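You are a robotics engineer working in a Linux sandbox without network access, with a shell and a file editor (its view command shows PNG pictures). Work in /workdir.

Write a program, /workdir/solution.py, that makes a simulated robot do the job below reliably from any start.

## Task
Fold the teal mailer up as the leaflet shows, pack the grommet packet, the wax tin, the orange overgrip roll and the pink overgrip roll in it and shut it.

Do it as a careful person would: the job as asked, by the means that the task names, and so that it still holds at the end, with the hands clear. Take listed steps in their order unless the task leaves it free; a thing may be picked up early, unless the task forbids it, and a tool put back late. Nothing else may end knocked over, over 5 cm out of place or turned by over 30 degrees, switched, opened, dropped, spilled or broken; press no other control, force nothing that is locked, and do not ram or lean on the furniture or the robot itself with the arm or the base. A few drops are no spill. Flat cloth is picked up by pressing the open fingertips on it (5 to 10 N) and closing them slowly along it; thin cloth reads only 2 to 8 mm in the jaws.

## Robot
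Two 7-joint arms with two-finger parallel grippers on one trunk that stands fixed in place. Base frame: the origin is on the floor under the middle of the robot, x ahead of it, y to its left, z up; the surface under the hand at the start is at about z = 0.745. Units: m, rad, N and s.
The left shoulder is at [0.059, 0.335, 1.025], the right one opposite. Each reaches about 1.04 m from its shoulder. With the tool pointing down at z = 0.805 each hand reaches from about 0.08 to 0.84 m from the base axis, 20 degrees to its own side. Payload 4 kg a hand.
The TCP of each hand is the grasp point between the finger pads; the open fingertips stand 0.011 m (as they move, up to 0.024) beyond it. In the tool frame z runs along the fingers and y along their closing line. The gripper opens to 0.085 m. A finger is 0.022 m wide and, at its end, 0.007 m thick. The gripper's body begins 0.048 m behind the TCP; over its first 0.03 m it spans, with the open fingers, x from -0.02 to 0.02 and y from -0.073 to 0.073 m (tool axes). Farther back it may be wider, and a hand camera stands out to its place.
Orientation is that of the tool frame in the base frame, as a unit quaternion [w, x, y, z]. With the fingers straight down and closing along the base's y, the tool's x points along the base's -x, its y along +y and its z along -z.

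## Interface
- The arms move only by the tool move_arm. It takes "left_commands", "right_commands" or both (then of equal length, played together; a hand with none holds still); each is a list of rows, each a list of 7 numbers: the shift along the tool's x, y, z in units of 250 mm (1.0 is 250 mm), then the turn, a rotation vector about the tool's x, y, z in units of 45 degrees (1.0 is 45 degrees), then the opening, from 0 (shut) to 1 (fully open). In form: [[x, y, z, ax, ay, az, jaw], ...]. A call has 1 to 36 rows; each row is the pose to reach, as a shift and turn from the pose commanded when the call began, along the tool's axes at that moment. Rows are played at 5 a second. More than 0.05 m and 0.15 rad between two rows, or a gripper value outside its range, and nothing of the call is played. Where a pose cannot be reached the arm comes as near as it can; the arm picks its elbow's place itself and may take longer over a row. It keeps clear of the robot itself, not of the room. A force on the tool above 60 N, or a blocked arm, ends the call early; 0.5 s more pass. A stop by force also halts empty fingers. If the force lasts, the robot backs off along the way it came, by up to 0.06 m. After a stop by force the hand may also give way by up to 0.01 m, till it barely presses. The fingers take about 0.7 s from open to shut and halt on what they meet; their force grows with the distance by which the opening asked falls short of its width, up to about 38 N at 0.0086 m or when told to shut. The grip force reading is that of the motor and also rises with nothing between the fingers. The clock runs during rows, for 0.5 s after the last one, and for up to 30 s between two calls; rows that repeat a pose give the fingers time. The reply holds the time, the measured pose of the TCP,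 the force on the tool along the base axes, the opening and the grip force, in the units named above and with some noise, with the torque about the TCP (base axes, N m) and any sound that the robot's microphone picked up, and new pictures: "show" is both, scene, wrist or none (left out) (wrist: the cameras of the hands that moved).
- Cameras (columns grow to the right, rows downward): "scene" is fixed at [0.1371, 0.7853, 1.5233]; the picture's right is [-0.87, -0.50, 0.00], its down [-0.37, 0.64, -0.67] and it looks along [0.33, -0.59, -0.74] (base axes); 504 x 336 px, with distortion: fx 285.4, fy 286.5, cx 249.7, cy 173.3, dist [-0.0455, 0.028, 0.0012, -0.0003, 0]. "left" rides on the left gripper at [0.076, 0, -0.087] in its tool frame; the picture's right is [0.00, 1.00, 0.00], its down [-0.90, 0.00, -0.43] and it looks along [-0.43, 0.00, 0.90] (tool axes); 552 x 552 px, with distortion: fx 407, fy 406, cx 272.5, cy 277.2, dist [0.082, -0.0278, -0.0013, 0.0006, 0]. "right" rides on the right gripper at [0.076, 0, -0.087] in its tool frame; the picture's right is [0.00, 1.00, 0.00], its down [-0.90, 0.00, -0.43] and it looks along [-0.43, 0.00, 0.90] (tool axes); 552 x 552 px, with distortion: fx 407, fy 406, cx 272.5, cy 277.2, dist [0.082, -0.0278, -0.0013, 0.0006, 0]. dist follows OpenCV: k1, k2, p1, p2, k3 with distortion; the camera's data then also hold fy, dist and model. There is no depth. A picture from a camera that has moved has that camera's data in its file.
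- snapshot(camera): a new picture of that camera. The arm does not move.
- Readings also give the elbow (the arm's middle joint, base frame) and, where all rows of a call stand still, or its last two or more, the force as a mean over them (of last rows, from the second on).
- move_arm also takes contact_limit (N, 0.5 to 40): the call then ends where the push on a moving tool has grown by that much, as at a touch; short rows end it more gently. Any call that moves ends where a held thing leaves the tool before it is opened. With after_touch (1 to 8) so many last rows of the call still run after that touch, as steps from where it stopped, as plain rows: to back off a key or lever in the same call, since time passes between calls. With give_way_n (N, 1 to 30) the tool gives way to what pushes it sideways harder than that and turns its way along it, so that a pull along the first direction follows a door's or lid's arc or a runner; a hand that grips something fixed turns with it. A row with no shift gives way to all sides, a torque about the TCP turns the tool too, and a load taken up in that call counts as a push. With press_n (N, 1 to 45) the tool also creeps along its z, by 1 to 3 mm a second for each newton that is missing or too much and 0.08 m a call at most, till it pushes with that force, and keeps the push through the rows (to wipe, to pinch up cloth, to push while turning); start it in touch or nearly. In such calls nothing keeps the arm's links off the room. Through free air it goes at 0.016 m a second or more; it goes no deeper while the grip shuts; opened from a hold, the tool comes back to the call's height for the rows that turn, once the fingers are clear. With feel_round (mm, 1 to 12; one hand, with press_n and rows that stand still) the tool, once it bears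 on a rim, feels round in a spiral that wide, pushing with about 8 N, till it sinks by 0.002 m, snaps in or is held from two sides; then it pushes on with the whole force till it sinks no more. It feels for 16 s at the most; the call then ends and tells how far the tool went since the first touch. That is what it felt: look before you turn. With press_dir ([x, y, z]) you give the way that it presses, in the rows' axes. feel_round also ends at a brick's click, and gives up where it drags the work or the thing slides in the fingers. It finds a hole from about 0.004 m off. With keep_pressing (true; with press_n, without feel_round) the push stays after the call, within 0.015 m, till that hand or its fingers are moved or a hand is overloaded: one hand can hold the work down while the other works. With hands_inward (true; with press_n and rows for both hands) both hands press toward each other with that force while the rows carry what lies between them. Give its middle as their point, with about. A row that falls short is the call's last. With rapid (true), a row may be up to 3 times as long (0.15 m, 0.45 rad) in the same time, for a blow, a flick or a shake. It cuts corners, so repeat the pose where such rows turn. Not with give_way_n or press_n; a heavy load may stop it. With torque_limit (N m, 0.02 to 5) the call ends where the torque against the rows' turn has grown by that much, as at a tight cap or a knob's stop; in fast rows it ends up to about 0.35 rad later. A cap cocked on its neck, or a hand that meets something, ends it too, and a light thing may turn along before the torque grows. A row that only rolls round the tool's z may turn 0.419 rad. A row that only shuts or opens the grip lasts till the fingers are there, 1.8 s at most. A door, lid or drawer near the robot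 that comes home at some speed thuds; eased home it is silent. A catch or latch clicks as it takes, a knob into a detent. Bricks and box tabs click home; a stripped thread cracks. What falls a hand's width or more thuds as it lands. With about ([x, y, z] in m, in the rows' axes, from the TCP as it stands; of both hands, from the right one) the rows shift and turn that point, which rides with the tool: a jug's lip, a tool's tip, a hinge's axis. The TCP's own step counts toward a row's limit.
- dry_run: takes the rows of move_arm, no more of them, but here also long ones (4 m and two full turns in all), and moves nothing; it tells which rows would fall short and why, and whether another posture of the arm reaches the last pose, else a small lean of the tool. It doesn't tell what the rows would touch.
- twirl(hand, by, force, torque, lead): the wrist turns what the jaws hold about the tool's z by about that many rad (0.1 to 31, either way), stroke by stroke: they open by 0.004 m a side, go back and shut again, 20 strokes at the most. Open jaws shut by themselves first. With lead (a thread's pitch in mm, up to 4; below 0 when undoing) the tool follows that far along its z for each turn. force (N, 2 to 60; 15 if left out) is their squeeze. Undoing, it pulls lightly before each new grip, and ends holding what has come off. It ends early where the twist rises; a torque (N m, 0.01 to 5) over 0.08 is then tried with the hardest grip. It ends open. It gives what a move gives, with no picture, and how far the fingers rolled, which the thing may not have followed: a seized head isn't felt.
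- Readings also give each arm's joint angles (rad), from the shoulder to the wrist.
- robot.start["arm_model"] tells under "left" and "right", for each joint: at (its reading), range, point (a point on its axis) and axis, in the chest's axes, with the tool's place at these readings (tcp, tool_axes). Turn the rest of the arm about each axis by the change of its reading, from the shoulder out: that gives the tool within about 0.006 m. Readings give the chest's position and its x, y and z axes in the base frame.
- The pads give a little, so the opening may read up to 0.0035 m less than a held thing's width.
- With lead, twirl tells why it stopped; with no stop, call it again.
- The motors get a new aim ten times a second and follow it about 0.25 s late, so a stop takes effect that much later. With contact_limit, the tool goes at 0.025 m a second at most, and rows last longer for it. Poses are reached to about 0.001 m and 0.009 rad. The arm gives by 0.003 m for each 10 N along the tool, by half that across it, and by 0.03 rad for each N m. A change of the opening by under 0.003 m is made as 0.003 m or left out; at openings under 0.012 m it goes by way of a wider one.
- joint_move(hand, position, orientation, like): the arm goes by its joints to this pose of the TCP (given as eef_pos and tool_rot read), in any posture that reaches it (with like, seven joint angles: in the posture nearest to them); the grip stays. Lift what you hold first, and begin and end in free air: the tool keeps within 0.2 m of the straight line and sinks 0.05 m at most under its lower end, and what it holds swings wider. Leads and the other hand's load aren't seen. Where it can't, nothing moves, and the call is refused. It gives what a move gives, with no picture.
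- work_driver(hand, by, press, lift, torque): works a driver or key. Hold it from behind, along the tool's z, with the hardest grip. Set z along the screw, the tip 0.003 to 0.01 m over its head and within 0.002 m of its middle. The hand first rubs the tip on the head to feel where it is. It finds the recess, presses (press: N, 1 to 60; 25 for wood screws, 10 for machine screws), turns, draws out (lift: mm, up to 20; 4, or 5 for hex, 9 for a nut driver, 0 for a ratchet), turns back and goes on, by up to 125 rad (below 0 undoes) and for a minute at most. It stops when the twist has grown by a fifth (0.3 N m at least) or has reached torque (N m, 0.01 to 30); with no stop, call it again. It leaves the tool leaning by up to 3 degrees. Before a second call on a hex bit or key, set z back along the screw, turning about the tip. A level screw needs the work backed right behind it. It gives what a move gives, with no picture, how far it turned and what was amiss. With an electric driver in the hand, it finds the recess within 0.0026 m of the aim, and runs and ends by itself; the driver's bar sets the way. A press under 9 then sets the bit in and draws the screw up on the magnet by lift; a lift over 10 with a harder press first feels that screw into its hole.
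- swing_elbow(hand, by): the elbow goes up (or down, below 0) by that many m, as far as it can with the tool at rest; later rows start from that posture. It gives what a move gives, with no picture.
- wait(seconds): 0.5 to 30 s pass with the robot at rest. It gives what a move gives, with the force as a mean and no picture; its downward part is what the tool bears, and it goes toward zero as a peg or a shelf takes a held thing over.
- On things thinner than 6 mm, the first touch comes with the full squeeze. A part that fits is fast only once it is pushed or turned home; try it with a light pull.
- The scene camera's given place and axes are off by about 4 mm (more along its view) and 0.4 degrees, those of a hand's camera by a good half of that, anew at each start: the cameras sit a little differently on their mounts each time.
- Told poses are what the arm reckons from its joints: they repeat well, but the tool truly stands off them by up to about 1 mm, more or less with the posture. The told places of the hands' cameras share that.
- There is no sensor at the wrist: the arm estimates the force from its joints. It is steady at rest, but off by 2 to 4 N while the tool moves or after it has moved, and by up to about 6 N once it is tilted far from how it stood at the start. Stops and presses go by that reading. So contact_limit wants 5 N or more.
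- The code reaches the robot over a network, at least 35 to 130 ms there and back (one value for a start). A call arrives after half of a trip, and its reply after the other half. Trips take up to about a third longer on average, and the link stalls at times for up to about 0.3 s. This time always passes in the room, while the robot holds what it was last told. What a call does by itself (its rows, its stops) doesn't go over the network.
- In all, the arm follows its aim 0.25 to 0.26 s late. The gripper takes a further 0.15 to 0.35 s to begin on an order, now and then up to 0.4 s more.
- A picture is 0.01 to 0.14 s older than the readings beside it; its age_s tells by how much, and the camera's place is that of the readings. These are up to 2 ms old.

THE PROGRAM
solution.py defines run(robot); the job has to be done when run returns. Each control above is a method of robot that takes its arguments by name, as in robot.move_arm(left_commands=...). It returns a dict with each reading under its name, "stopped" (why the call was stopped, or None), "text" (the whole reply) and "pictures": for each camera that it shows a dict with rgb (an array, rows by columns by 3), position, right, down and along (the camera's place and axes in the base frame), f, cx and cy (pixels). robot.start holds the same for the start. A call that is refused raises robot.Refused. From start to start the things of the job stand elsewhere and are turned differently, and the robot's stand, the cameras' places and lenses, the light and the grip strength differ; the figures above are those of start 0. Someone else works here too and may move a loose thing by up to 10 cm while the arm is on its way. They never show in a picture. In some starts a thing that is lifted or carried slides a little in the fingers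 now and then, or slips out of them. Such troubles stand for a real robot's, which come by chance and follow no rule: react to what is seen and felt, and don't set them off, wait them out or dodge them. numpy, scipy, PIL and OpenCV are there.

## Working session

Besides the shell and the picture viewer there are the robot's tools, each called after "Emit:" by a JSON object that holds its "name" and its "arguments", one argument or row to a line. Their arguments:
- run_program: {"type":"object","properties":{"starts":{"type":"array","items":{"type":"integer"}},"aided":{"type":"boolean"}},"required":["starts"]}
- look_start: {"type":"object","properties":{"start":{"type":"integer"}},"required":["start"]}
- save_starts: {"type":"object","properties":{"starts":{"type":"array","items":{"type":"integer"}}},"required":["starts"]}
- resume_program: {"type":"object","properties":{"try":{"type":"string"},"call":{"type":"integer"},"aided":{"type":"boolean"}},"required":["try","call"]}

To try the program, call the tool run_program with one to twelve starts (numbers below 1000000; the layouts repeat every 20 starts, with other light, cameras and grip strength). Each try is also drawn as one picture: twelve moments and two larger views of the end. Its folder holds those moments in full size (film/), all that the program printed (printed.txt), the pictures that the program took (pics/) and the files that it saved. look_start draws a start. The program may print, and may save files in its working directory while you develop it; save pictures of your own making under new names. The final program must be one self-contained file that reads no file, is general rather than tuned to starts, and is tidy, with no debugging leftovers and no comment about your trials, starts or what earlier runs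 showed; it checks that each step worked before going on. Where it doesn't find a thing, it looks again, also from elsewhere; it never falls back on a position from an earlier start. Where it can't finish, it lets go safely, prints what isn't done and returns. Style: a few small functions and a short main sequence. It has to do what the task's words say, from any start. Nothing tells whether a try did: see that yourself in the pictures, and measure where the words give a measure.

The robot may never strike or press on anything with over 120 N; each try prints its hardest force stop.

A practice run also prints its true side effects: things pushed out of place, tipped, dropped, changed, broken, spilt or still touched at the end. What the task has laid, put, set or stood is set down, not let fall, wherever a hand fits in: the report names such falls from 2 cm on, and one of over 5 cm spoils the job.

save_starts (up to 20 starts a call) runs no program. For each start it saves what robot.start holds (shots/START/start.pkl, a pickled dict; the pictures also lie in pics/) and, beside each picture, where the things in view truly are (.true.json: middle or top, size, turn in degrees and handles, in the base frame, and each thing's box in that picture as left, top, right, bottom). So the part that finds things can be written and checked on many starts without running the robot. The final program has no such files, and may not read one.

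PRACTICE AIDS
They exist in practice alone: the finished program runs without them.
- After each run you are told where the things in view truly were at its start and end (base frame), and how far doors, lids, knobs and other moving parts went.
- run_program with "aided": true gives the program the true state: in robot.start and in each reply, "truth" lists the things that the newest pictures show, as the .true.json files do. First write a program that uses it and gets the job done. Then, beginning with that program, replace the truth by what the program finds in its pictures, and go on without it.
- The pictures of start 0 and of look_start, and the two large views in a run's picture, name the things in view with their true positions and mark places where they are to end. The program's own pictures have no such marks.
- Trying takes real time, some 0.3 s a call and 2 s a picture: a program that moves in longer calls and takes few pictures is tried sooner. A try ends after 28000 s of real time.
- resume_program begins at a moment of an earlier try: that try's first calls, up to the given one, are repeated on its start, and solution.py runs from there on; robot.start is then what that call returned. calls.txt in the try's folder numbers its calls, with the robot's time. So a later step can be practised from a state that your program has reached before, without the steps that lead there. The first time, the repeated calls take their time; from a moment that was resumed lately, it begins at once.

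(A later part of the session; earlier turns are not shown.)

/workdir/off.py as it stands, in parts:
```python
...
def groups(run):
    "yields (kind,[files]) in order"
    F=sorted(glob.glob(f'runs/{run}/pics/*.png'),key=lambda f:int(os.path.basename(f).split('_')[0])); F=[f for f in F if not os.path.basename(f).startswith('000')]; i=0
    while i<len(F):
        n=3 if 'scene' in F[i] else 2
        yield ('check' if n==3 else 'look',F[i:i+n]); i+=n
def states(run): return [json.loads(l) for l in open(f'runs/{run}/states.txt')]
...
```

View /workdir/runs/067_start12/film.png

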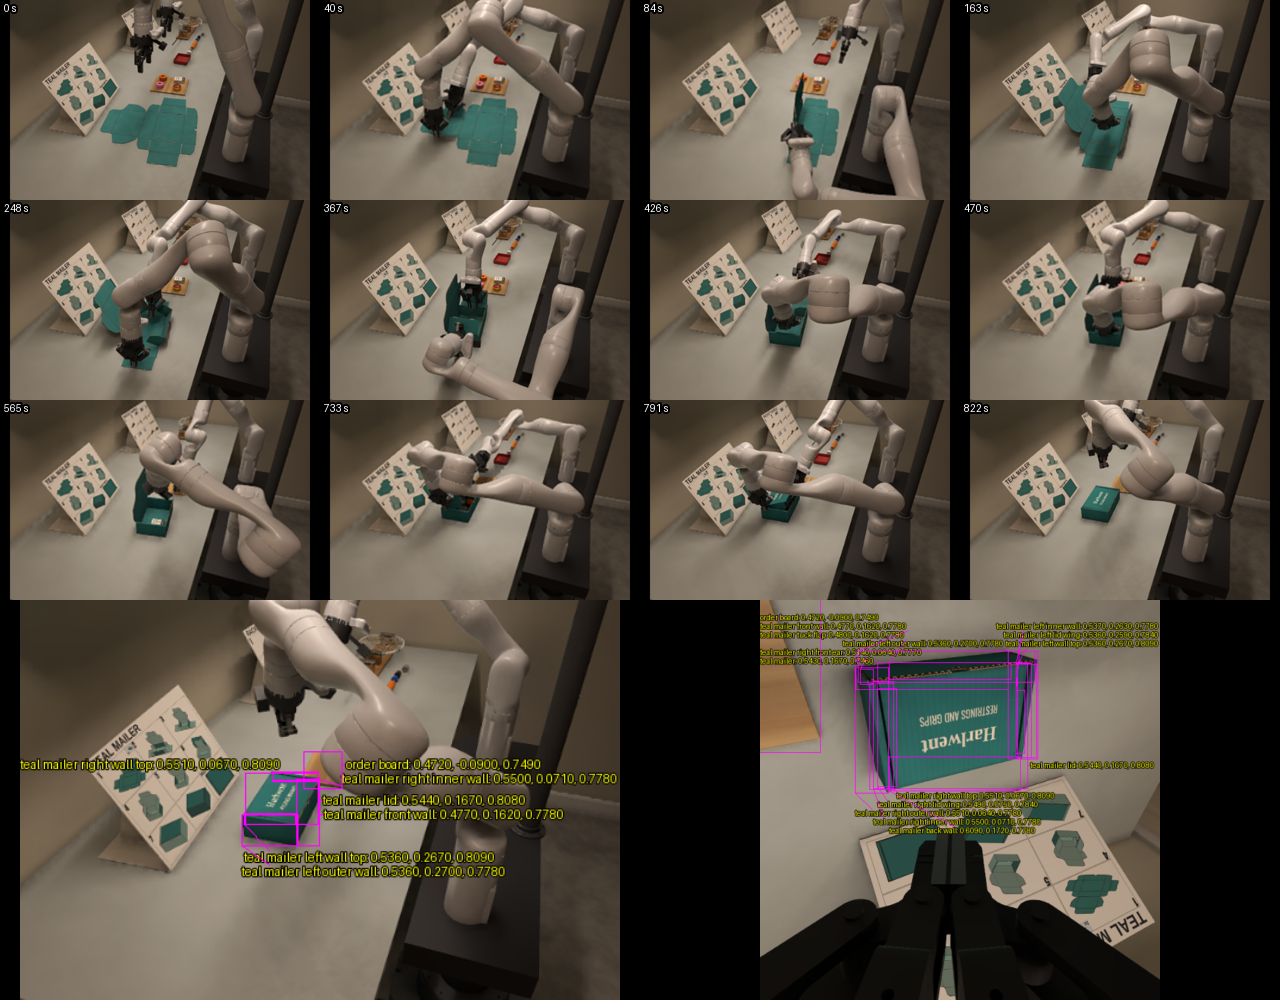

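```bash
cd /workdir && grep -B7 -A1 'limit at 60' runs/063_start5/log.txt | sed -E 's/ q\[[^]]*\]//g; s/  */ /g' | cut -c1-200; echo; grep -h 'stopped in' runs/067*/log.txt | sed -E 's/ q\[[^]]*\]//g; s/  */ /g; s/d\[[^]]*\]//g' | cut -c1-190; echo; cat runs/0[56]*/printed.txt | sed -E 's/row [0-9]+//; s/\(the readings.*//' | sort | uniq -c | sort -rn | cut -c1-150 | head -24
```

```text
#75 lift_flap:651 L[15 20 45] d[0.2 0. 0.4] g0 F[-1 4 2] R[ 30 -145 35] d[-0. -0.3 0.3] g0 F[-2 0 -1]
#79 hold:593 L[15 20 12] d[0.4 0.1 0.6] g0 F[0 2 3]
#80 hold:597 L[15 20 9] d[1.1 0.2 8.8] g0 F[ 2 0 23]
#81 hold:597 L[15 20 9] d[ 2.1 0.1 14.6] g0 F[ 0 -2 38]
#82 lift_flap:654 Lhold F[ 1 -2 38] R[ 30 -146 5] d[ 0.1 -0.7 0.4] g0 F[ 0 -2 0]
#83 lift_flap:655 Lhold F[ 0 -1 38] R[ 30 -146 0] d[-0.1 -0.7 3.4] g0 F[ 2 -3 4]
#84 lift_flap:657 Lhold F[ 1 -2 38] R[ 30 -145 0] d[ 0.2 -0.6 0.2] g0 F[-1 -2 0]
#85 lift_flap:660 Lhold F[-1 2 6] R[ 30 -139 1] d[-0.5 -9.9 0.6] g0 F[ 2 -1 -1] stopped in row 5 (left hand): the force on the tool passed its limit at 60 N (the readings are from after the stop); the
#86 back_off:638 L[14 22 9] d[0. 0.1 0. ] g0 F[-1 1 5]

#295 set_down:1007 R[-33 -19 15]  g37 F[ 2 -1 3] stopped in row 9 (right hand): the force on the tool changed by as much as was asked; the commanded pose now lies on the row's line, as far a
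#320 set_down:1007 R[32 27 15]  g48 F[2 0 2] stopped in row 9 (right hand): the force on the tool changed by as much as was asked; the commanded pose now lies on the row's line, as far along
#312 set_down:1007 R[-32 -18 17]  g38 F[0 0 1] stopped in row 9 (right hand): the force on the tool changed by as much as was asked; the commanded pose now lies on the row's line, as far alo
#333 put_in:1022 R[251 -33 52]  g37 F[-1 0 -1] stopped in row 6 (right hand): the held thing left the tool; the commanded pose is now the measured one
#345 set_down:1007 R[ 32 -28 14]  g40 F[-2 0 2] stopped in row 9 (right hand): the force on the tool changed by as much as was asked; the commanded pose now lies on the row's line, as far al
#345 set_down:1007 R[ 32 -27 15]  g40 F[1 0 0] stopped in row 9 (right hand): the force on the tool changed by as much as was asked; the commanded pose now lies on the row's line, as far alo
#304 set_down:1007 R[-32 -19 15]  g38 F[0 0 3] stopped in row 9 (right hand): the force on the tool changed by as much as was asked; the commanded pose now lies on the row's line, as far alo
#332 set_down:1007 R[ 33 -27 14]  g40 F[0 0 2] stopped in row 9 (right hand): the force on the tool changed by as much as was asked; the commanded pose now lies on the row's line, as far alo

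     19 The mailer is folded, packed and shut.
     17 Setback in 'roll_side': stopped in  (left hand): the held thing left the tool; the commanded pose is now the measured one.
      9 Setback in 'roll_side': the fingers missed the ears.
      6 Setback in 'pack': stopped in  (right hand): the held thing left the tool; the commanded pose is now the measured one.
      4 Setback in 'roll_side': stopped in  (right hand): the held thing left the tool; the commanded pose is now the measured one.
      3 Setback in 'fold_front': stopped in  (left hand): the force on the tool passed its limit at 60 N 
      2 Setback in 'roll_side': the inner wall does not go down.
      2 Setback in 'roll_side': the holding hand met nothing.
      2 Not done: side walls, packing, shutting (a pose was out of reach).
      1 Setback in 'stand_side': the mailer seems to have been moved.
      1 Setback in 'roll_side': stopped in  (left hand): the force on the tool passed its limit at 64 N 
      1 Setback in 'roll_side': stopped in  (left hand): the force on the tool passed its limit at 63 N 
      1 Setback in 'roll_side': stopped in  (left hand): the force on the tool passed its limit at 62 N 
      1 Setback in 'pack': the pink overgrip roll is no longer where it was.
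      1 Setback in 'pack': the fingers missed the wax tin.
      1 Setback in 'pack': the fingers missed the orange overgrip roll.
      1 Setback in 'drag': the fingers missed the card.
      1 Not done: side walls, packing, shutting (the step 'roll_side' does not work).
      1 Not done: side walls, packing, shutting (the mailer is not to be seen as it should be).
```

```bash
cd /workdir && cat src/3_vision.py
```

```text
# ---------------------------------------------------------------- seeing the mailer

MOUNTS = {f"{camera} camera {k}": spread for camera in SIDE.values() for k, spread in enumerate((2, 2, 3, .25, .25, .25))}
FLAT = dict.fromkeys(HINGES + list(MOUNTS), 0.0) | {"x": 410.0, "y": 220.0, "yaw": -90.0}
PLACE = {"x": 40, "y": 40, "yaw": 15}
PANEL_ENDS = np.cumsum([len(panel.outline) for panel in mailer_panels(FLAT)])


def edge_weights():
    """The matrix that turns the panels' corners into points all along their edges."""
    corners = mailer_shape(FLAT)[0]
    return np.vstack([np.linspace(a, b, int(np.linalg.norm((a - b) @ corners) / 5) + 3)[1:-1]
                      for panel in np.split(np.eye(len(corners)), PANEL_ENDS[:-1])
                      for a, b in zip(panel, np.roll(panel, 1, axis=0))])


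EDGES = edge_weights()


def disc(radius):
    return cv2.getStructuringElement(cv2.MORPH_ELLIPSE, (2 * radius + 1,) * 2)


def despeckled(mask, radius):
    return cv2.morphologyEx(np.uint8(mask), cv2.MORPH_OPEN, disc(radius)) > 0


def widened(mask, radius):
    return cv2.dilate(np.uint8(mask), disc(radius)) > 0


def edge_distance(mask):
    """Each pixel's distance from the mask's edge, negative inside. Narrow slits don't count."""
    mask = cv2.morphologyEx(np.uint8(mask), cv2.MORPH_CLOSE, disc(3))
    outside, inside = (cv2.distanceTransform(m, cv2.DIST_L2, 5) for m in (1 - mask, mask))
    return cv2.GaussianBlur(np.clip(np.where(mask, 0.5 - inside, outside - 0.5), -300, 300), (0, 0), 0.8)


def sample(image, pixels):
    return map_coordinates(image, pixels[:, ::-1].T, order=1)


def table_grey(rgb):
    """How a camera renders the grey of the table, which fills much of this picture."""
    pixels = rgb[::4, ::4].reshape(-1, 3)
    grey = pixels[(pixels.min(1) > 60) & (pixels.max(1) < 1.45 * pixels.min(1))]
    return np.float32(np.median(grey, axis=0) if len(grey) > 200 else 160)


class Picture:
    """A picture freed of distortion and cast, with its teal part and the part that no black gripper hides."""

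    def __init__(self, camera, data, grey):
        self.camera = camera
        self.place = 1000 * np.array(data["position"]) - TABLE * Z
        self.axes = np.array([data["right"], data["down"], data["along"]])
        self.lens = np.array([[data["f"], 0, data["cx"]], [0, data["fy"], data["cy"]], [0, 0, 1]])
        plain = cv2.undistort(np.float32(data["rgb"]), self.lens, np.array(data["dist"]))
        self.rgb = cv2.GaussianBlur(plain, (0, 0), 0.8) / grey
        red, green, blue = np.moveaxis(self.rgb, 2, 0)
        tint = (green + blue) / 2 - red
        self.teal = widened(despeckled(tint > 0.4 * red + 0.05, 1), 2) & (tint > cv2.dilate(tint, disc(2)) / 2)
        dark = despeckled((self.rgb.max(2) < 0.36) & ~self.teal, 2)
        dark[[0, -1]] = dark[:, [0, -1]] = True
        self.clear = ~widened(dark, 7)
        self.distance = edge_distance(self.teal)

    def mounted(self, state):
        """The camera's true place and axes."""
        error = [state.get(f"{self.camera} camera {k}", 0.0) for k in range(6)]
        return self.place + error[:3] @ self.axes, Rotation.from_rotvec(np.radians(error[3:])).as_matrix() @ self.axes

    def pixels(self, state, points):
        place, axes = self.mounted(state)
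        seen = (points - place) @ (self.lens @ axes).T
        return seen[:, :2] / np.maximum(seen[:, 2:], 20)

    def points(self, state, pixels, height):
        """Where the pixels' rays meet the level plane of that height."""
        place, axes = self.mounted(state)
        rays = np.column_stack([pixels, np.ones(len(pixels))]) @ np.linalg.inv(self.lens @ axes).T
        return place + rays * (height - place[2]) / np.minimum(rays[:, 2:], -1e-3)

    def facing(self, shape):
        """The corners of the faces that are turned to the camera; the cut edges are not teal."""
        corners, normals = shape
        return corners + 1.5 * normals * np.sign(np.sum((self.place - corners) * normals, axis=1, keepdims=True))

    def covered(self, state, shape):
        """The part of the picture that the mailer covers."""
        mask = np.zeros(self.teal.shape, np.uint8)
        for face in np.split(np.int32(np.round(16 * self.pixels(state, self.facing(shape)))), PANEL_ENDS[:-1]):
            cv2.fillPoly(mask, [face], 1, shift=4)
        return mask > 0

    def outline(self, state, shape):
        """The edge points that are seen on the mailer's outline."""
        pixels = self.pixels(state, EDGES @ self.facing(shape))
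        outside = sample(edge_distance(self.covered(state, shape)), pixels) > -1.1
        return EDGES[outside & (sample(np.float32(self.clear), pixels) > 0.99)]


def outlines(state, pictures):
    shape = mailer_shape(state)
    return {picture: picture.outline(state, shape) for picture in pictures}


def misses(state, chosen):
    """By how many pixels each chosen point of the outline misses the edge of the teal."""
    shape = mailer_shape(state)
    return np.concatenate([sample(picture.distance, picture.pixels(state, edges @ picture.facing(shape)))
                           for picture, edges in chosen.items()])


def agreement(state, pictures):
    """The part of the mailer's outline that is found in the pictures."""
    miss = misses(state, outlines(state, pictures))
    return np.sum(np.abs(miss) < 2) / max(len(miss), 50)


def cover(state, pictures):
    """How much more teal than else the mailer would cover in the pictures."""
    shape = mailer_shape(state)
    return sum(2 * p.teal[seen].sum() - seen.sum() for p in pictures for seen in [p.covered(state, shape) & p.clear])


def fit(state, pictures, spreads):
    """The nearby state that fits the pictures best. spreads names what may change, and by about how much."""
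    def changed(change):
        return state | {name: state[name] + spreads[name] * c for name, c in zip(spreads, change)}
    change, each = np.zeros(len(spreads)), np.eye(len(spreads))
    for tolerance in (20, 14, 10, 7, 5, 3.5, 2.5, 2, 1.5, 1.5):
        chosen = outlines(changed(change), pictures)
        miss = misses(changed(change), chosen)
        slopes = np.array([(misses(changed(change + 0.01 * one), chosen) - miss) / 0.01 for one in each])
        weighted = slopes / (1 + (miss / tolerance) ** 2) ** 2 / (3 * tolerance) ** 2
        change -= np.linalg.solve(weighted @ slopes.T + each, weighted @ miss + change)
    return changed(change)


def search(state, pictures, hinges=()):
    """The state that covers the teal best, of places all round this one and of all angles of the hinges named."""
    for shift, turn in ((50, 15), (20, 6)):
        state = max((state | {"x": state["x"] + shift * i, "y": state["y"] + shift * j, "yaw": state["yaw"] + turn * k}
                     for i, j, k in product(range(-3, 4), range(-3, 4), range(-2, 3))), key=lambda s: cover(s, pictures))
        for hinge in hinges:
            angles = sorted(range(0, 101, 10), key=lambda angle: abs(angle - state[hinge]))
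            state = max((state | {hinge: float(angle)} for angle in angles), key=lambda s: cover(s, pictures))
    return state


# ---------------------------------------------------------------- seeing the things

Thing = namedtuple("Thing", "name width height colour has lacks", defaults=[()])
GRID = np.mgrid[-44:45, -44:45]


def circle(radius):
    return np.clip(radius + 0.5 - np.hypot(*GRID), 0, 1)


def band(start, end):
    return (np.abs(GRID[0]) <= 20) & (GRID[1] >= start) & (GRID[1] <= end)


# A thing is known by the colour of its top and by the shapes that the top has and lacks.
PACKET = Thing("grommet packet", 40, 22, "plain", [band(-30, 14), band(15, 30)])
TIN = Thing("wax tin", 49, 21, "wine", [circle(20.7), circle(24.3)], [circle(8)])
ROLLS = [Thing(colour + " overgrip roll", 44, 26, colour, [circle(22), circle(8)]) for colour in ("orange", "pink")]
THINGS = {thing.name: thing for thing in (PACKET, TIN, *ROLLS)}


def colours(rgb):
    """Masks of the colours that the things and their board have, wide enough for glare and overexposure."""
    red, green, blue = np.moveaxis(rgb + 0.02, 2, 0)
    reddish, yellowish = (red - green) / (red + green), (green - blue) / (green + blue)
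    return {"plain": (np.abs(reddish) < 0.1) & (np.abs(yellowish) < 0.1), "wine": (reddish > -0.06) & (np.abs(yellowish - 0.04) < 0.11),
            "orange": (reddish > 0.08) & (yellowish > 0.15), "pink": (reddish > 0.04) & (yellowish < -0.02),
            "wood": (reddish > 0.02) & (yellowish > 0.07)}


def grain(image):
    """The edges of an image as complex numbers: the phase is twice their direction, the size grows with their contrast."""
    image = cv2.GaussianBlur(np.float32(image), (0, 0), 0.8)
    return np.sum(np.atleast_3d(np.gradient(image, axis=0) + 1j * np.gradient(image, axis=1)) ** 2, axis=2)


def weighed(image, weights):
    return cv2.filter2D(np.float32(image), -1, np.float32(weights))


def likeness(thing, edges, yaw):
    """For each place of a plan view, how well its edges follow the thing's shapes with that turn."""
    def found(shape):
        wanted = grain(cv2.warpAffine(np.float32(shape), cv2.getRotationMatrix2D((44, 44), float(yaw), 1), shape.shape))
        return np.clip((weighed(edges.real, wanted.real) + weighed(edges.imag, wanted.imag)) / np.abs(wanted).sum(), 0, 1)
    return np.prod([found(shape) for shape in thing.has] + [1 - found(shape) ** 2 for shape in thing.lacks], axis=0) ** 0.5


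def locate(thing, picture, state, near=None):
    """The middle of the thing's underside and its turn, in the room; None if the picture does not show it."""
    middle, half = picture.points(state, [[276, 190]], 0)[0], int(0.7 * picture.place[2])
    x, y = np.mgrid[-half:half, -half:half] + middle[:2, None, None]
    plan = np.column_stack([x.ravel(), y.ravel(), np.full(x.size, thing.height + 6)])
    pixels = np.float32(picture.pixels(state, plan)).reshape(*x.shape, 2)
    rgb = cv2.remap(picture.rgb, pixels, None, cv2.INTER_LINEAR)
    masks, edges, yaw = colours(rgb), grain(np.log(rgb + 0.1)), 0
    edges /= np.abs(edges) + 0.03 ** 2
    coloured = np.clip(weighed(masks[thing.colour], circle(19) / circle(19).sum()) / 0.6, 0, 1)
    for turns in (range(0, 360, 10), range(-6, 7, 2)) if thing is PACKET else ():
        yaw = max((yaw + turn for turn in turns), key=lambda yaw: np.max(coloured * likeness(thing, edges, yaw)))
    score = coloured * likeness(thing, edges, yaw)
    if near is not None:
        score[np.hypot(x - near[0], y - near[1]) < 12] *= 1.25
    best = np.unravel_index(score.argmax(), score.shape)
    if score[best] < 0.66:
        return None
    around = np.abs(np.hypot(x - x[best], y - y[best]) - 40) < 5
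    base = 9 if masks["wood"][around].mean() > 0.35 else 0
    return Pose(picture.points(state, [pixels[best]], thing.height + base)[0] - thing.height * Z, about(Z, yaw))
```

```bash
cd /workdir && cat > /tmp/mv.py <<'E'
import json,glob,numpy as np
for d in sorted(glob.glob('runs/05[48]*')+glob.glob('runs/06[37]*')):
    try: S=[json.loads(l) for l in open(d+'/states.txt')]
    except: continue
    o=[]
    for a,b in zip(S,S[1:]):
        ta,tb=a['truth'],b['truth']
        if 'x' not in b['expected'] and np.hypot(ta['x']-tb['x'],ta['y']-tb['y'])>16: o.append('mailer#%d %.0f'%(b['call'],np.hypot(ta['x']-tb['x'],ta['y']-tb['y'])))
        for n in('grommet','wax','orange','pink'):
            if n in ta and n in tb and np.hypot(*np.subtract(ta[n],tb[n])[:2])>12 and tb[n][1]<120 and abs(tb[n][0]-540)+abs(tb[n][1]-165)>130: o.append('%s#%d %s->%s'%(n,b['call'],ta[n][:3],tb[n][:3]))
    print(d[5:],o)
E
python3 /tmp/mv.py | grep -v '\[\]' | cut -c1-220; python3 - <<'E'
import glob,re
for d in sorted(glob.glob('/workdir/runs/05[48]*')+glob.glob('/workdir/runs/06[37]*')):
    last={}
    for l in open(d+'/log.txt'):
        m=re.match(r'~~sight #(\d+) (\w+) .*true \[(-?\d+), (-?\d+), (-?\d+)',l)
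        if m:
            p=tuple(map(int,m.groups()[2:])); q=last.get(m[2]); last[m[2]]=p
            if q and p[1]<130 and abs(p[0]-q[0])+abs(p[1]-q[1])>10: print(d[14:],m[1],m[2],q,p)
E
```

```text
054_start0 ['mailer#215 71', 'mailer#251 69', 'mailer#287 65']
054_start17 ['mailer#60 25']
058_start0 ['wax#345 [453, -195, 19]->[461, -142, 19]']
058_start1 ['mailer#61 22']
058_start2 ['mailer#247 73']
058_start3 ['mailer#241 47']
058_start4 ['wax#460 [394, -198, 19]->[340, -219, 19]', 'orange#504 [297, -285, 22]->[347, -158, 22]']
058_start6 ['mailer#220 23']
058_start8 ['mailer#61 24']
063_start1 ['mailer#61 19']
063_start11 ['mailer#61 17']
063_start3 ['mailer#284 180']
063_start5 ['mailer#265 151']
063_start6 ['orange#346 [341, -158, 22]->[423, -149, 22]', 'orange#365 [423, -149, 22]->[435, 37, 13]', 'orange#409 [435, 37, 13]->[436, 62, 13]']
063_start7 ['mailer#61 27']
063_start9 ['mailer#61 22', 'mailer#440 18']
067_start12 ['wax#341 [419, -53, 19]->[425, -41, 19]']
067_start14 ['mailer#61 22', 'mailer#223 19']
067_start15 ['mailer#61 20']
067_start7 ['mailer#61 23']
058_start0 349 wax (453, -195, 19) (461, -142, 19)
058_start4 464 wax (394, -198, 19) (340, -219, 19)
058_start4 508 orange (297, -285, 22) (347, -158, 22)
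063_start6 350 orange (341, -158, 22) (423, -149, 22)
063_start6 394 orange (423, -149, 22) (435, 37, 13)
063_start6 413 orange (435, 37, 13) (436, 62, 13)
067_start12 345 wax (419, -53, 19) (425, -41, 19)
```

```bash
cd /workdir && grep -E 'put_in.*left the tool|set_down.*left the tool|pick_up.*left the tool' runs/0[56]*/log.txt | sed -E 's/ q\[[^]]*\]//g; s/  */ /g; s/d\[[^]]*\]//g; s/runs.//; s/.log.txt//' | cut -c1-130; for r in 058_start0 058_start4 063_start6 067_start12; do grep -E 'put_in|pick_up|~~sight|set_down.*stopped' runs/$r/log.txt | grep -B3 -A2 -E 'left the tool' | sed -E 's/ q\[[^]]*\]//g; s/  */ /g; s/d\[[^]]*\]//g; s/; the comm.*//' | cut -c1-170 | head -7; echo; done; cat runs/058_start[04]/printed.txt | grep pack | cut -c1-120
```

```text
058_start0:#337 put_in:1010 R[341 -23 52]  g37 F[ 1 0 -2] stopped in row 8 (right hand): the held thing left the tool; the command
058_start4:#496 put_in:1010 R[ 337 -120 52]  g32 F[0 0 1] stopped in row 13 (right hand): the held thing left the tool; the comman
058_start4:#540 put_in:1010 R[ 466 -107 52]  g32 F[-2 1 1] stopped in row 6 (right hand): the held thing left the tool; the comman
063_start6:#357 put_in:1028 R[175 -27 52]  g32 F[2 2 0] stopped in row 14 (right hand): the held thing left the tool; the commande
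063_start6:#401 put_in:1028 R[175 -26 52]  g30 F[1 1 0] stopped in row 18 (right hand): the held thing left the tool; the commande
067_start12:#333 put_in:1022 R[251 -33 52]  g37 F[-1 0 -1] stopped in row 6 (right hand): the held thing left the tool; the comman
#334 pick_up:976 R[430 -57 46]  g72 F[ 1 1 -1]
#335 pick_up:977 R[431 -50 19]  g72 F[ 0 -1 0]
#336 pick_up:980 R[431 -50 21]  g48 F[ 1 1 -2]
#337 put_in:1010 R[341 -23 52]  g37 F[ 1 0 -2] stopped in row 8 (right hand): the held thing left the tool
~~sight #349 wax tin (array([ 461.7, -141.5, 9. ]), 0) true [461, -142, 19, -50.0, 0] err [0.7 0.5 0.5]
~~sight #352 wax tin (array([ 461.6, -140.8, 9. ]), 0) true [461, -142, 19, -50.0, 0] err [0.6 1.2 0.5]

#493 pick_up:976 R[ 499 -214 47]  g66 F[0 2 2]
#494 pick_up:977 R[ 500 -215 19]  g66 F[-1 2 2]
#495 pick_up:980 R[ 500 -215 20]  g40 F[-2 1 2]
#496 put_in:1010 R[ 337 -120 52]  g32 F[0 0 1] stopped in row 13 (right hand): the held thing left the tool
~~sight #508 orange overgrip roll (array([ 347. , -156.3, 9. ]), 0) true [347, -158, 22, 32.0, 0] err [0. 1.7 0. ]
~~sight #511 orange overgrip roll (array([ 346.2, -156.4, 9. ]), 0) true [347, -158, 22, 32.0, 0] err [-0.8 1.6 0. ]
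--

#354 pick_up:993 R[382 -68 47]  g66 F[ 3 1 -1]
#355 pick_up:994 R[383 -67 20]  g66 F[ 3 2 -2]
#356 pick_up:998 R[383 -68 20]  g39 F[-1 2 -1]
#357 put_in:1028 R[175 -27 52]  g32 F[2 2 0] stopped in row 14 (right hand): the held thing left the tool
~~sight #369 pink overgrip roll (array([ 382.5, -231.9, 9. ]), 0) true [382, -232, 22, -42.0, 0] err [0.5 0.1 0. ]
~~sight #372 pink overgrip roll (array([ 383.6, -231.1, 9. ]), 0) true [382, -232, 22, -42.0, 0] err [1.6 0.9 0. ]
--

#330 pick_up:987 R[288 -71 46]  g72 F[ 0 0 -1]
#331 pick_up:988 R[289 -63 19]  g72 F[0 1 0]
#332 pick_up:992 R[289 -64 21]  g48 F[0 0 0]
#333 put_in:1022 R[251 -33 52]  g37 F[-1 0 -1] stopped in row 6 (right hand): the held thing left the tool
~~sight #345 wax tin (array([425.3, -39.3, 9. ]), 0) true [425, -41, 19, 96.0, 0] err [0.3 1.7 0.5]
~~sight #348 wax tin (array([423.9, -39.9, 9. ]), 0) true [425, -41, 19, 96.0, 0] err [-1.1 1.1 0.5]

Setback in 'pack': stopped in row 8 (right hand): the held thing left the tool; the commanded pose is now the measured o
The mailer is folded, packed and shut.
Setback in 'pack': the fingers missed the wax tin.
Setback in 'pack': stopped in row 13 (right hand): the held thing left the tool; the commanded pose is now the measured 
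Setback in 'pack': stopped in row 6 (right hand): the held thing left the tool; the commanded pose is now the measured o
```

```bash
cd /workdir && ls && wc -l src/*.py && cat src/1_base.py src/2_model.py
```

```text
__pycache__
chain.py
chk.py
col.py
dev.py
dev_survey.py
exp.py
exp34.py
fake.py
kin.py
lg
lib.py
log.txt
lq
mk.sh
off.py
old
pics
res.py
runs
shots
solution.py
src
src_052
src_054
src_058
src_063
src_067
start0
summ.py
t1.py
t10.py
t11.py
t12.py
t13.py
t2.py
t3.py
t4.py
t5.py
t6.py
t7.py
t8.py
t9.py
tab.py
v
vis.py
  109 src/1_base.py
   83 src/2_model.py
  222 src/3_vision.py
  228 src/4_rig.py
  280 src/5_fold.py
  129 src/6_pack.py
  101 src/7_close.py
   83 src/8_main.py
 1235 total
"""Folds the teal mailer up, packs the four things in it and shuts it.

Lengths are in mm and angles in degrees. Hand poses are given in the mailer's frame: its origin lies
on the table under the middle of the mailer's floor, X runs to the right, Y toward the lid and Z up.
Card springs back about half of the way, so each flap is bent well past the angle it is to keep.
"""
import re
from collections import Counter, namedtuple
from contextlib import suppress
from functools import partial
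from itertools import product

import cv2
import numpy as np
from scipy.ndimage import map_coordinates
from scipy.spatial.transform import Rotation

TABLE = 745.0
LEFT, RIGHT = -1, 1
SIDE = {LEFT: "left", RIGHT: "right"}
X, Y, Z = np.eye(3)


class Setback(Exception):
    """A step did not go as it should."""


# ---------------------------------------------------------------- geometry

def sin(angle):
    return np.sin(np.radians(angle))


def cos(angle):
    return np.cos(np.radians(angle))


def unit(vector):
    return np.asarray(vector, float) / np.linalg.norm(vector)


def about(axis, angle):
    return Rotation.from_rotvec(axis * np.radians(angle))


def swing(along, normal, angle):
    """A panel's direction and inner normal after it has been folded up by the angle."""
    return along * cos(angle) + normal * sin(angle), normal * cos(angle) - along * sin(angle)


def between(*keys, steps=4):
    """The key tuples, with evenly spaced ones put in between."""
    return [keys[0]] + [t for a, b in zip(keys, keys[1:]) for t in np.linspace(a, b, steps + 1)[1:]]


def aim(fingers, camera):
    """Tool rotation with the fingers along one direction and the camera toward another."""
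    z = unit(fingers)
    x = unit(camera - z * np.dot(camera, z))
    return Rotation.from_matrix(np.column_stack([x, np.cross(z, x), z]))


def tilt(to_right, to_back, camera=-Y):
    """Fingers down, the hand leaning by these angles toward +X and +Y."""
    return aim([-sin(to_right) / cos(to_right), -sin(to_back) / cos(to_back), -1], camera)


def lean(side, backward, elevation, roll=0):
    """The hand lies out to one side of its fingertip, the camera on top."""
    out = np.array([side * cos(backward), sin(backward), 0])
    return aim(-swing(out, Z, elevation)[0], Z) * about(Z, side * roll)


def finger_reach(gap):
    """How far the fingertips stand beyond the TCP at this opening."""
    return np.sqrt(57.15 ** 2 - (gap / 2 - 4.9) ** 2) - 32.9 + gap / 94


class Pose(namedtuple("Pose", "tip turn gap")):
    """The point between the fingertips, the tool's rotation and the opening."""

    def __new__(cls, tip, turn, gap=0.0):
        return super().__new__(cls, np.asarray(tip, float), turn, float(gap))

    def moved(self, x=0, y=0, z=0):
        return Pose(self.tip + [x, y, z], self.turn, self.gap)

    def backed(self, distance):
        return self.moved(*self.turn.apply(-distance * Z))

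    def opened(self, gap):
        return Pose(self.tip, self.turn, gap)

    def toward(self, other, part):
        turn = self.turn * Rotation.from_rotvec(part * (self.turn.inv() * other.turn).as_rotvec())
        return Pose(self.tip + part * (other.tip - self.tip), turn, self.gap + part * (other.gap - self.gap))


def touching(point, normal, turn):
    """Pose in which the shut fingers just touch a face with that outward normal."""
    corners = [[a * x, b * y, -h] for a in (-1, 1) for b in (-1, 1) for x, y, h in ((11, 6.5, 0), (10, 12.5, 6))]
    return Pose(point - normal * (turn.apply(corners) @ normal).min(), turn)


def viewing(target, distance, turn):
    """Pose from which the hand's camera sees the target in the part of the picture that is free of fingers."""
    return Pose(target + turn.apply([0.24 * distance - 76, 0, 111 - 0.97 * distance]), turn)


# ---------------------------------------------------------------- the mailer

def oblong(length, half_width):
    return [(0, -half_width), (length, -half_width), (length, half_width), (0, half_width)]


EAR = [(0, 2.5), (58, 2.5), (62, 6.5), (62, 44.5), (37, 58.5), (0, 60.5)]
WING = [(0, 2), (18.6, 8.5), (30.6, 23.5), (42.6, 41.5), (53, 59), (53, 104), (0, 122.5)]
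TUCK = [(0, -87.4), (40, -87.4), (51, -81), (56.5, -68), (56.5, 68), (51, 81), (40, 87.4), (0, 87.4)]
INNER_WALL = [(0, -63.5), (61.5, -60), (61.5, 60), (0, 63.5)]
HINGES = ["back", "front", "lid", "tuck"] + [
    f"{side} {part}" for side in SIDE.values() for part in ("back ear", "front ear", "wing", "outer", "top", "inner")]


class Panel(namedtuple("Panel", "root along across normal outline")):
    """A flat piece of card: a point of its crease, its axes, the normal to the inside, and its outline."""

    def at(self, along, across=0, inward=0):
        return self.root + along * self.along + across * self.across + inward * self.normal

    def next(self, length, angle, outline):
        """The panel that hangs on this one's far edge."""
        along, normal = swing(self.along, self.normal, angle)
        return Panel(self.at(length), along, self.across, normal, outline)

    def flap(self, across, angle, outline):
        """The panel that hangs on one of this one's side edges."""
        along, normal = swing(np.sign(across) * self.across, self.normal, angle)
        return Panel(self.at(0, across), along, self.along, normal, outline)


def end_wall(end, angle):
    """The back wall (end 1) or the front wall (end -1)."""
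    return Panel(1.5 * Z, end * Y, X, Z, None).next(66.5, angle, oblong(63, 100))


def side_wall(side, outer, top, inner):
    """The outer wall, the narrow top and the inner wall of one side."""
    first = Panel(1.5 * Z, side * X, Y, Z, None).next(103.2, outer, oblong(63.1, 67.5))
    second = first.next(63.1, top, oblong(6.7, 64))
    return first, second, second.next(6.7, inner, INNER_WALL)


def lid_panel(angle, back=89):
    return end_wall(1, back).next(63, angle, oblong(129.5, 92.4))


def tuck_panel(lid, angle):
    return lid.next(129.5, angle, TUCK)


def wing_panel(lid, side, angle):
    return lid.flap(side * 92.4, angle, WING)


def ear_panel(wall, side, angle):
    return wall.flap(side * 100, angle, EAR)


def locked(state, side):
    """Whether that side stays upright by itself, as it does only when its tabs hold it."""
    return state[SIDE[side] + " outer"] > 82


def mailer_panels(state):
    back, front = end_wall(1, state["back"]), end_wall(-1, state["front"])
    lid = lid_panel(state["lid"], state["back"])
    panels = [Panel(1.5 * Z - 66.5 * Y, Y, X, Z, oblong(133, 103.2)), back, front, lid, tuck_panel(lid, state["tuck"])]
    for side, name in SIDE.items():
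        panels += [ear_panel(back, side, state[name + " back ear"]), ear_panel(front, side, state[name + " front ear"]),
                   wing_panel(lid, side, state[name + " wing"]),
                   *side_wall(side, *(state[f"{name} {part}"] for part in ("outer", "top", "inner")))]
    return panels


def mailer_shape(state):
    """The corners of all panels in the room, and the panel's normal at each."""
    panels, turn = mailer_panels(state), about(Z, state["yaw"]).as_matrix()
    corners = np.vstack([p.root + np.dot(p.outline, [p.along, p.across]) for p in panels])
    normals = np.repeat([p.normal for p in panels], [len(p.outline) for p in panels], axis=0)
    return corners @ turn.T + [state["x"], state["y"], 0], normals @ turn.T
```

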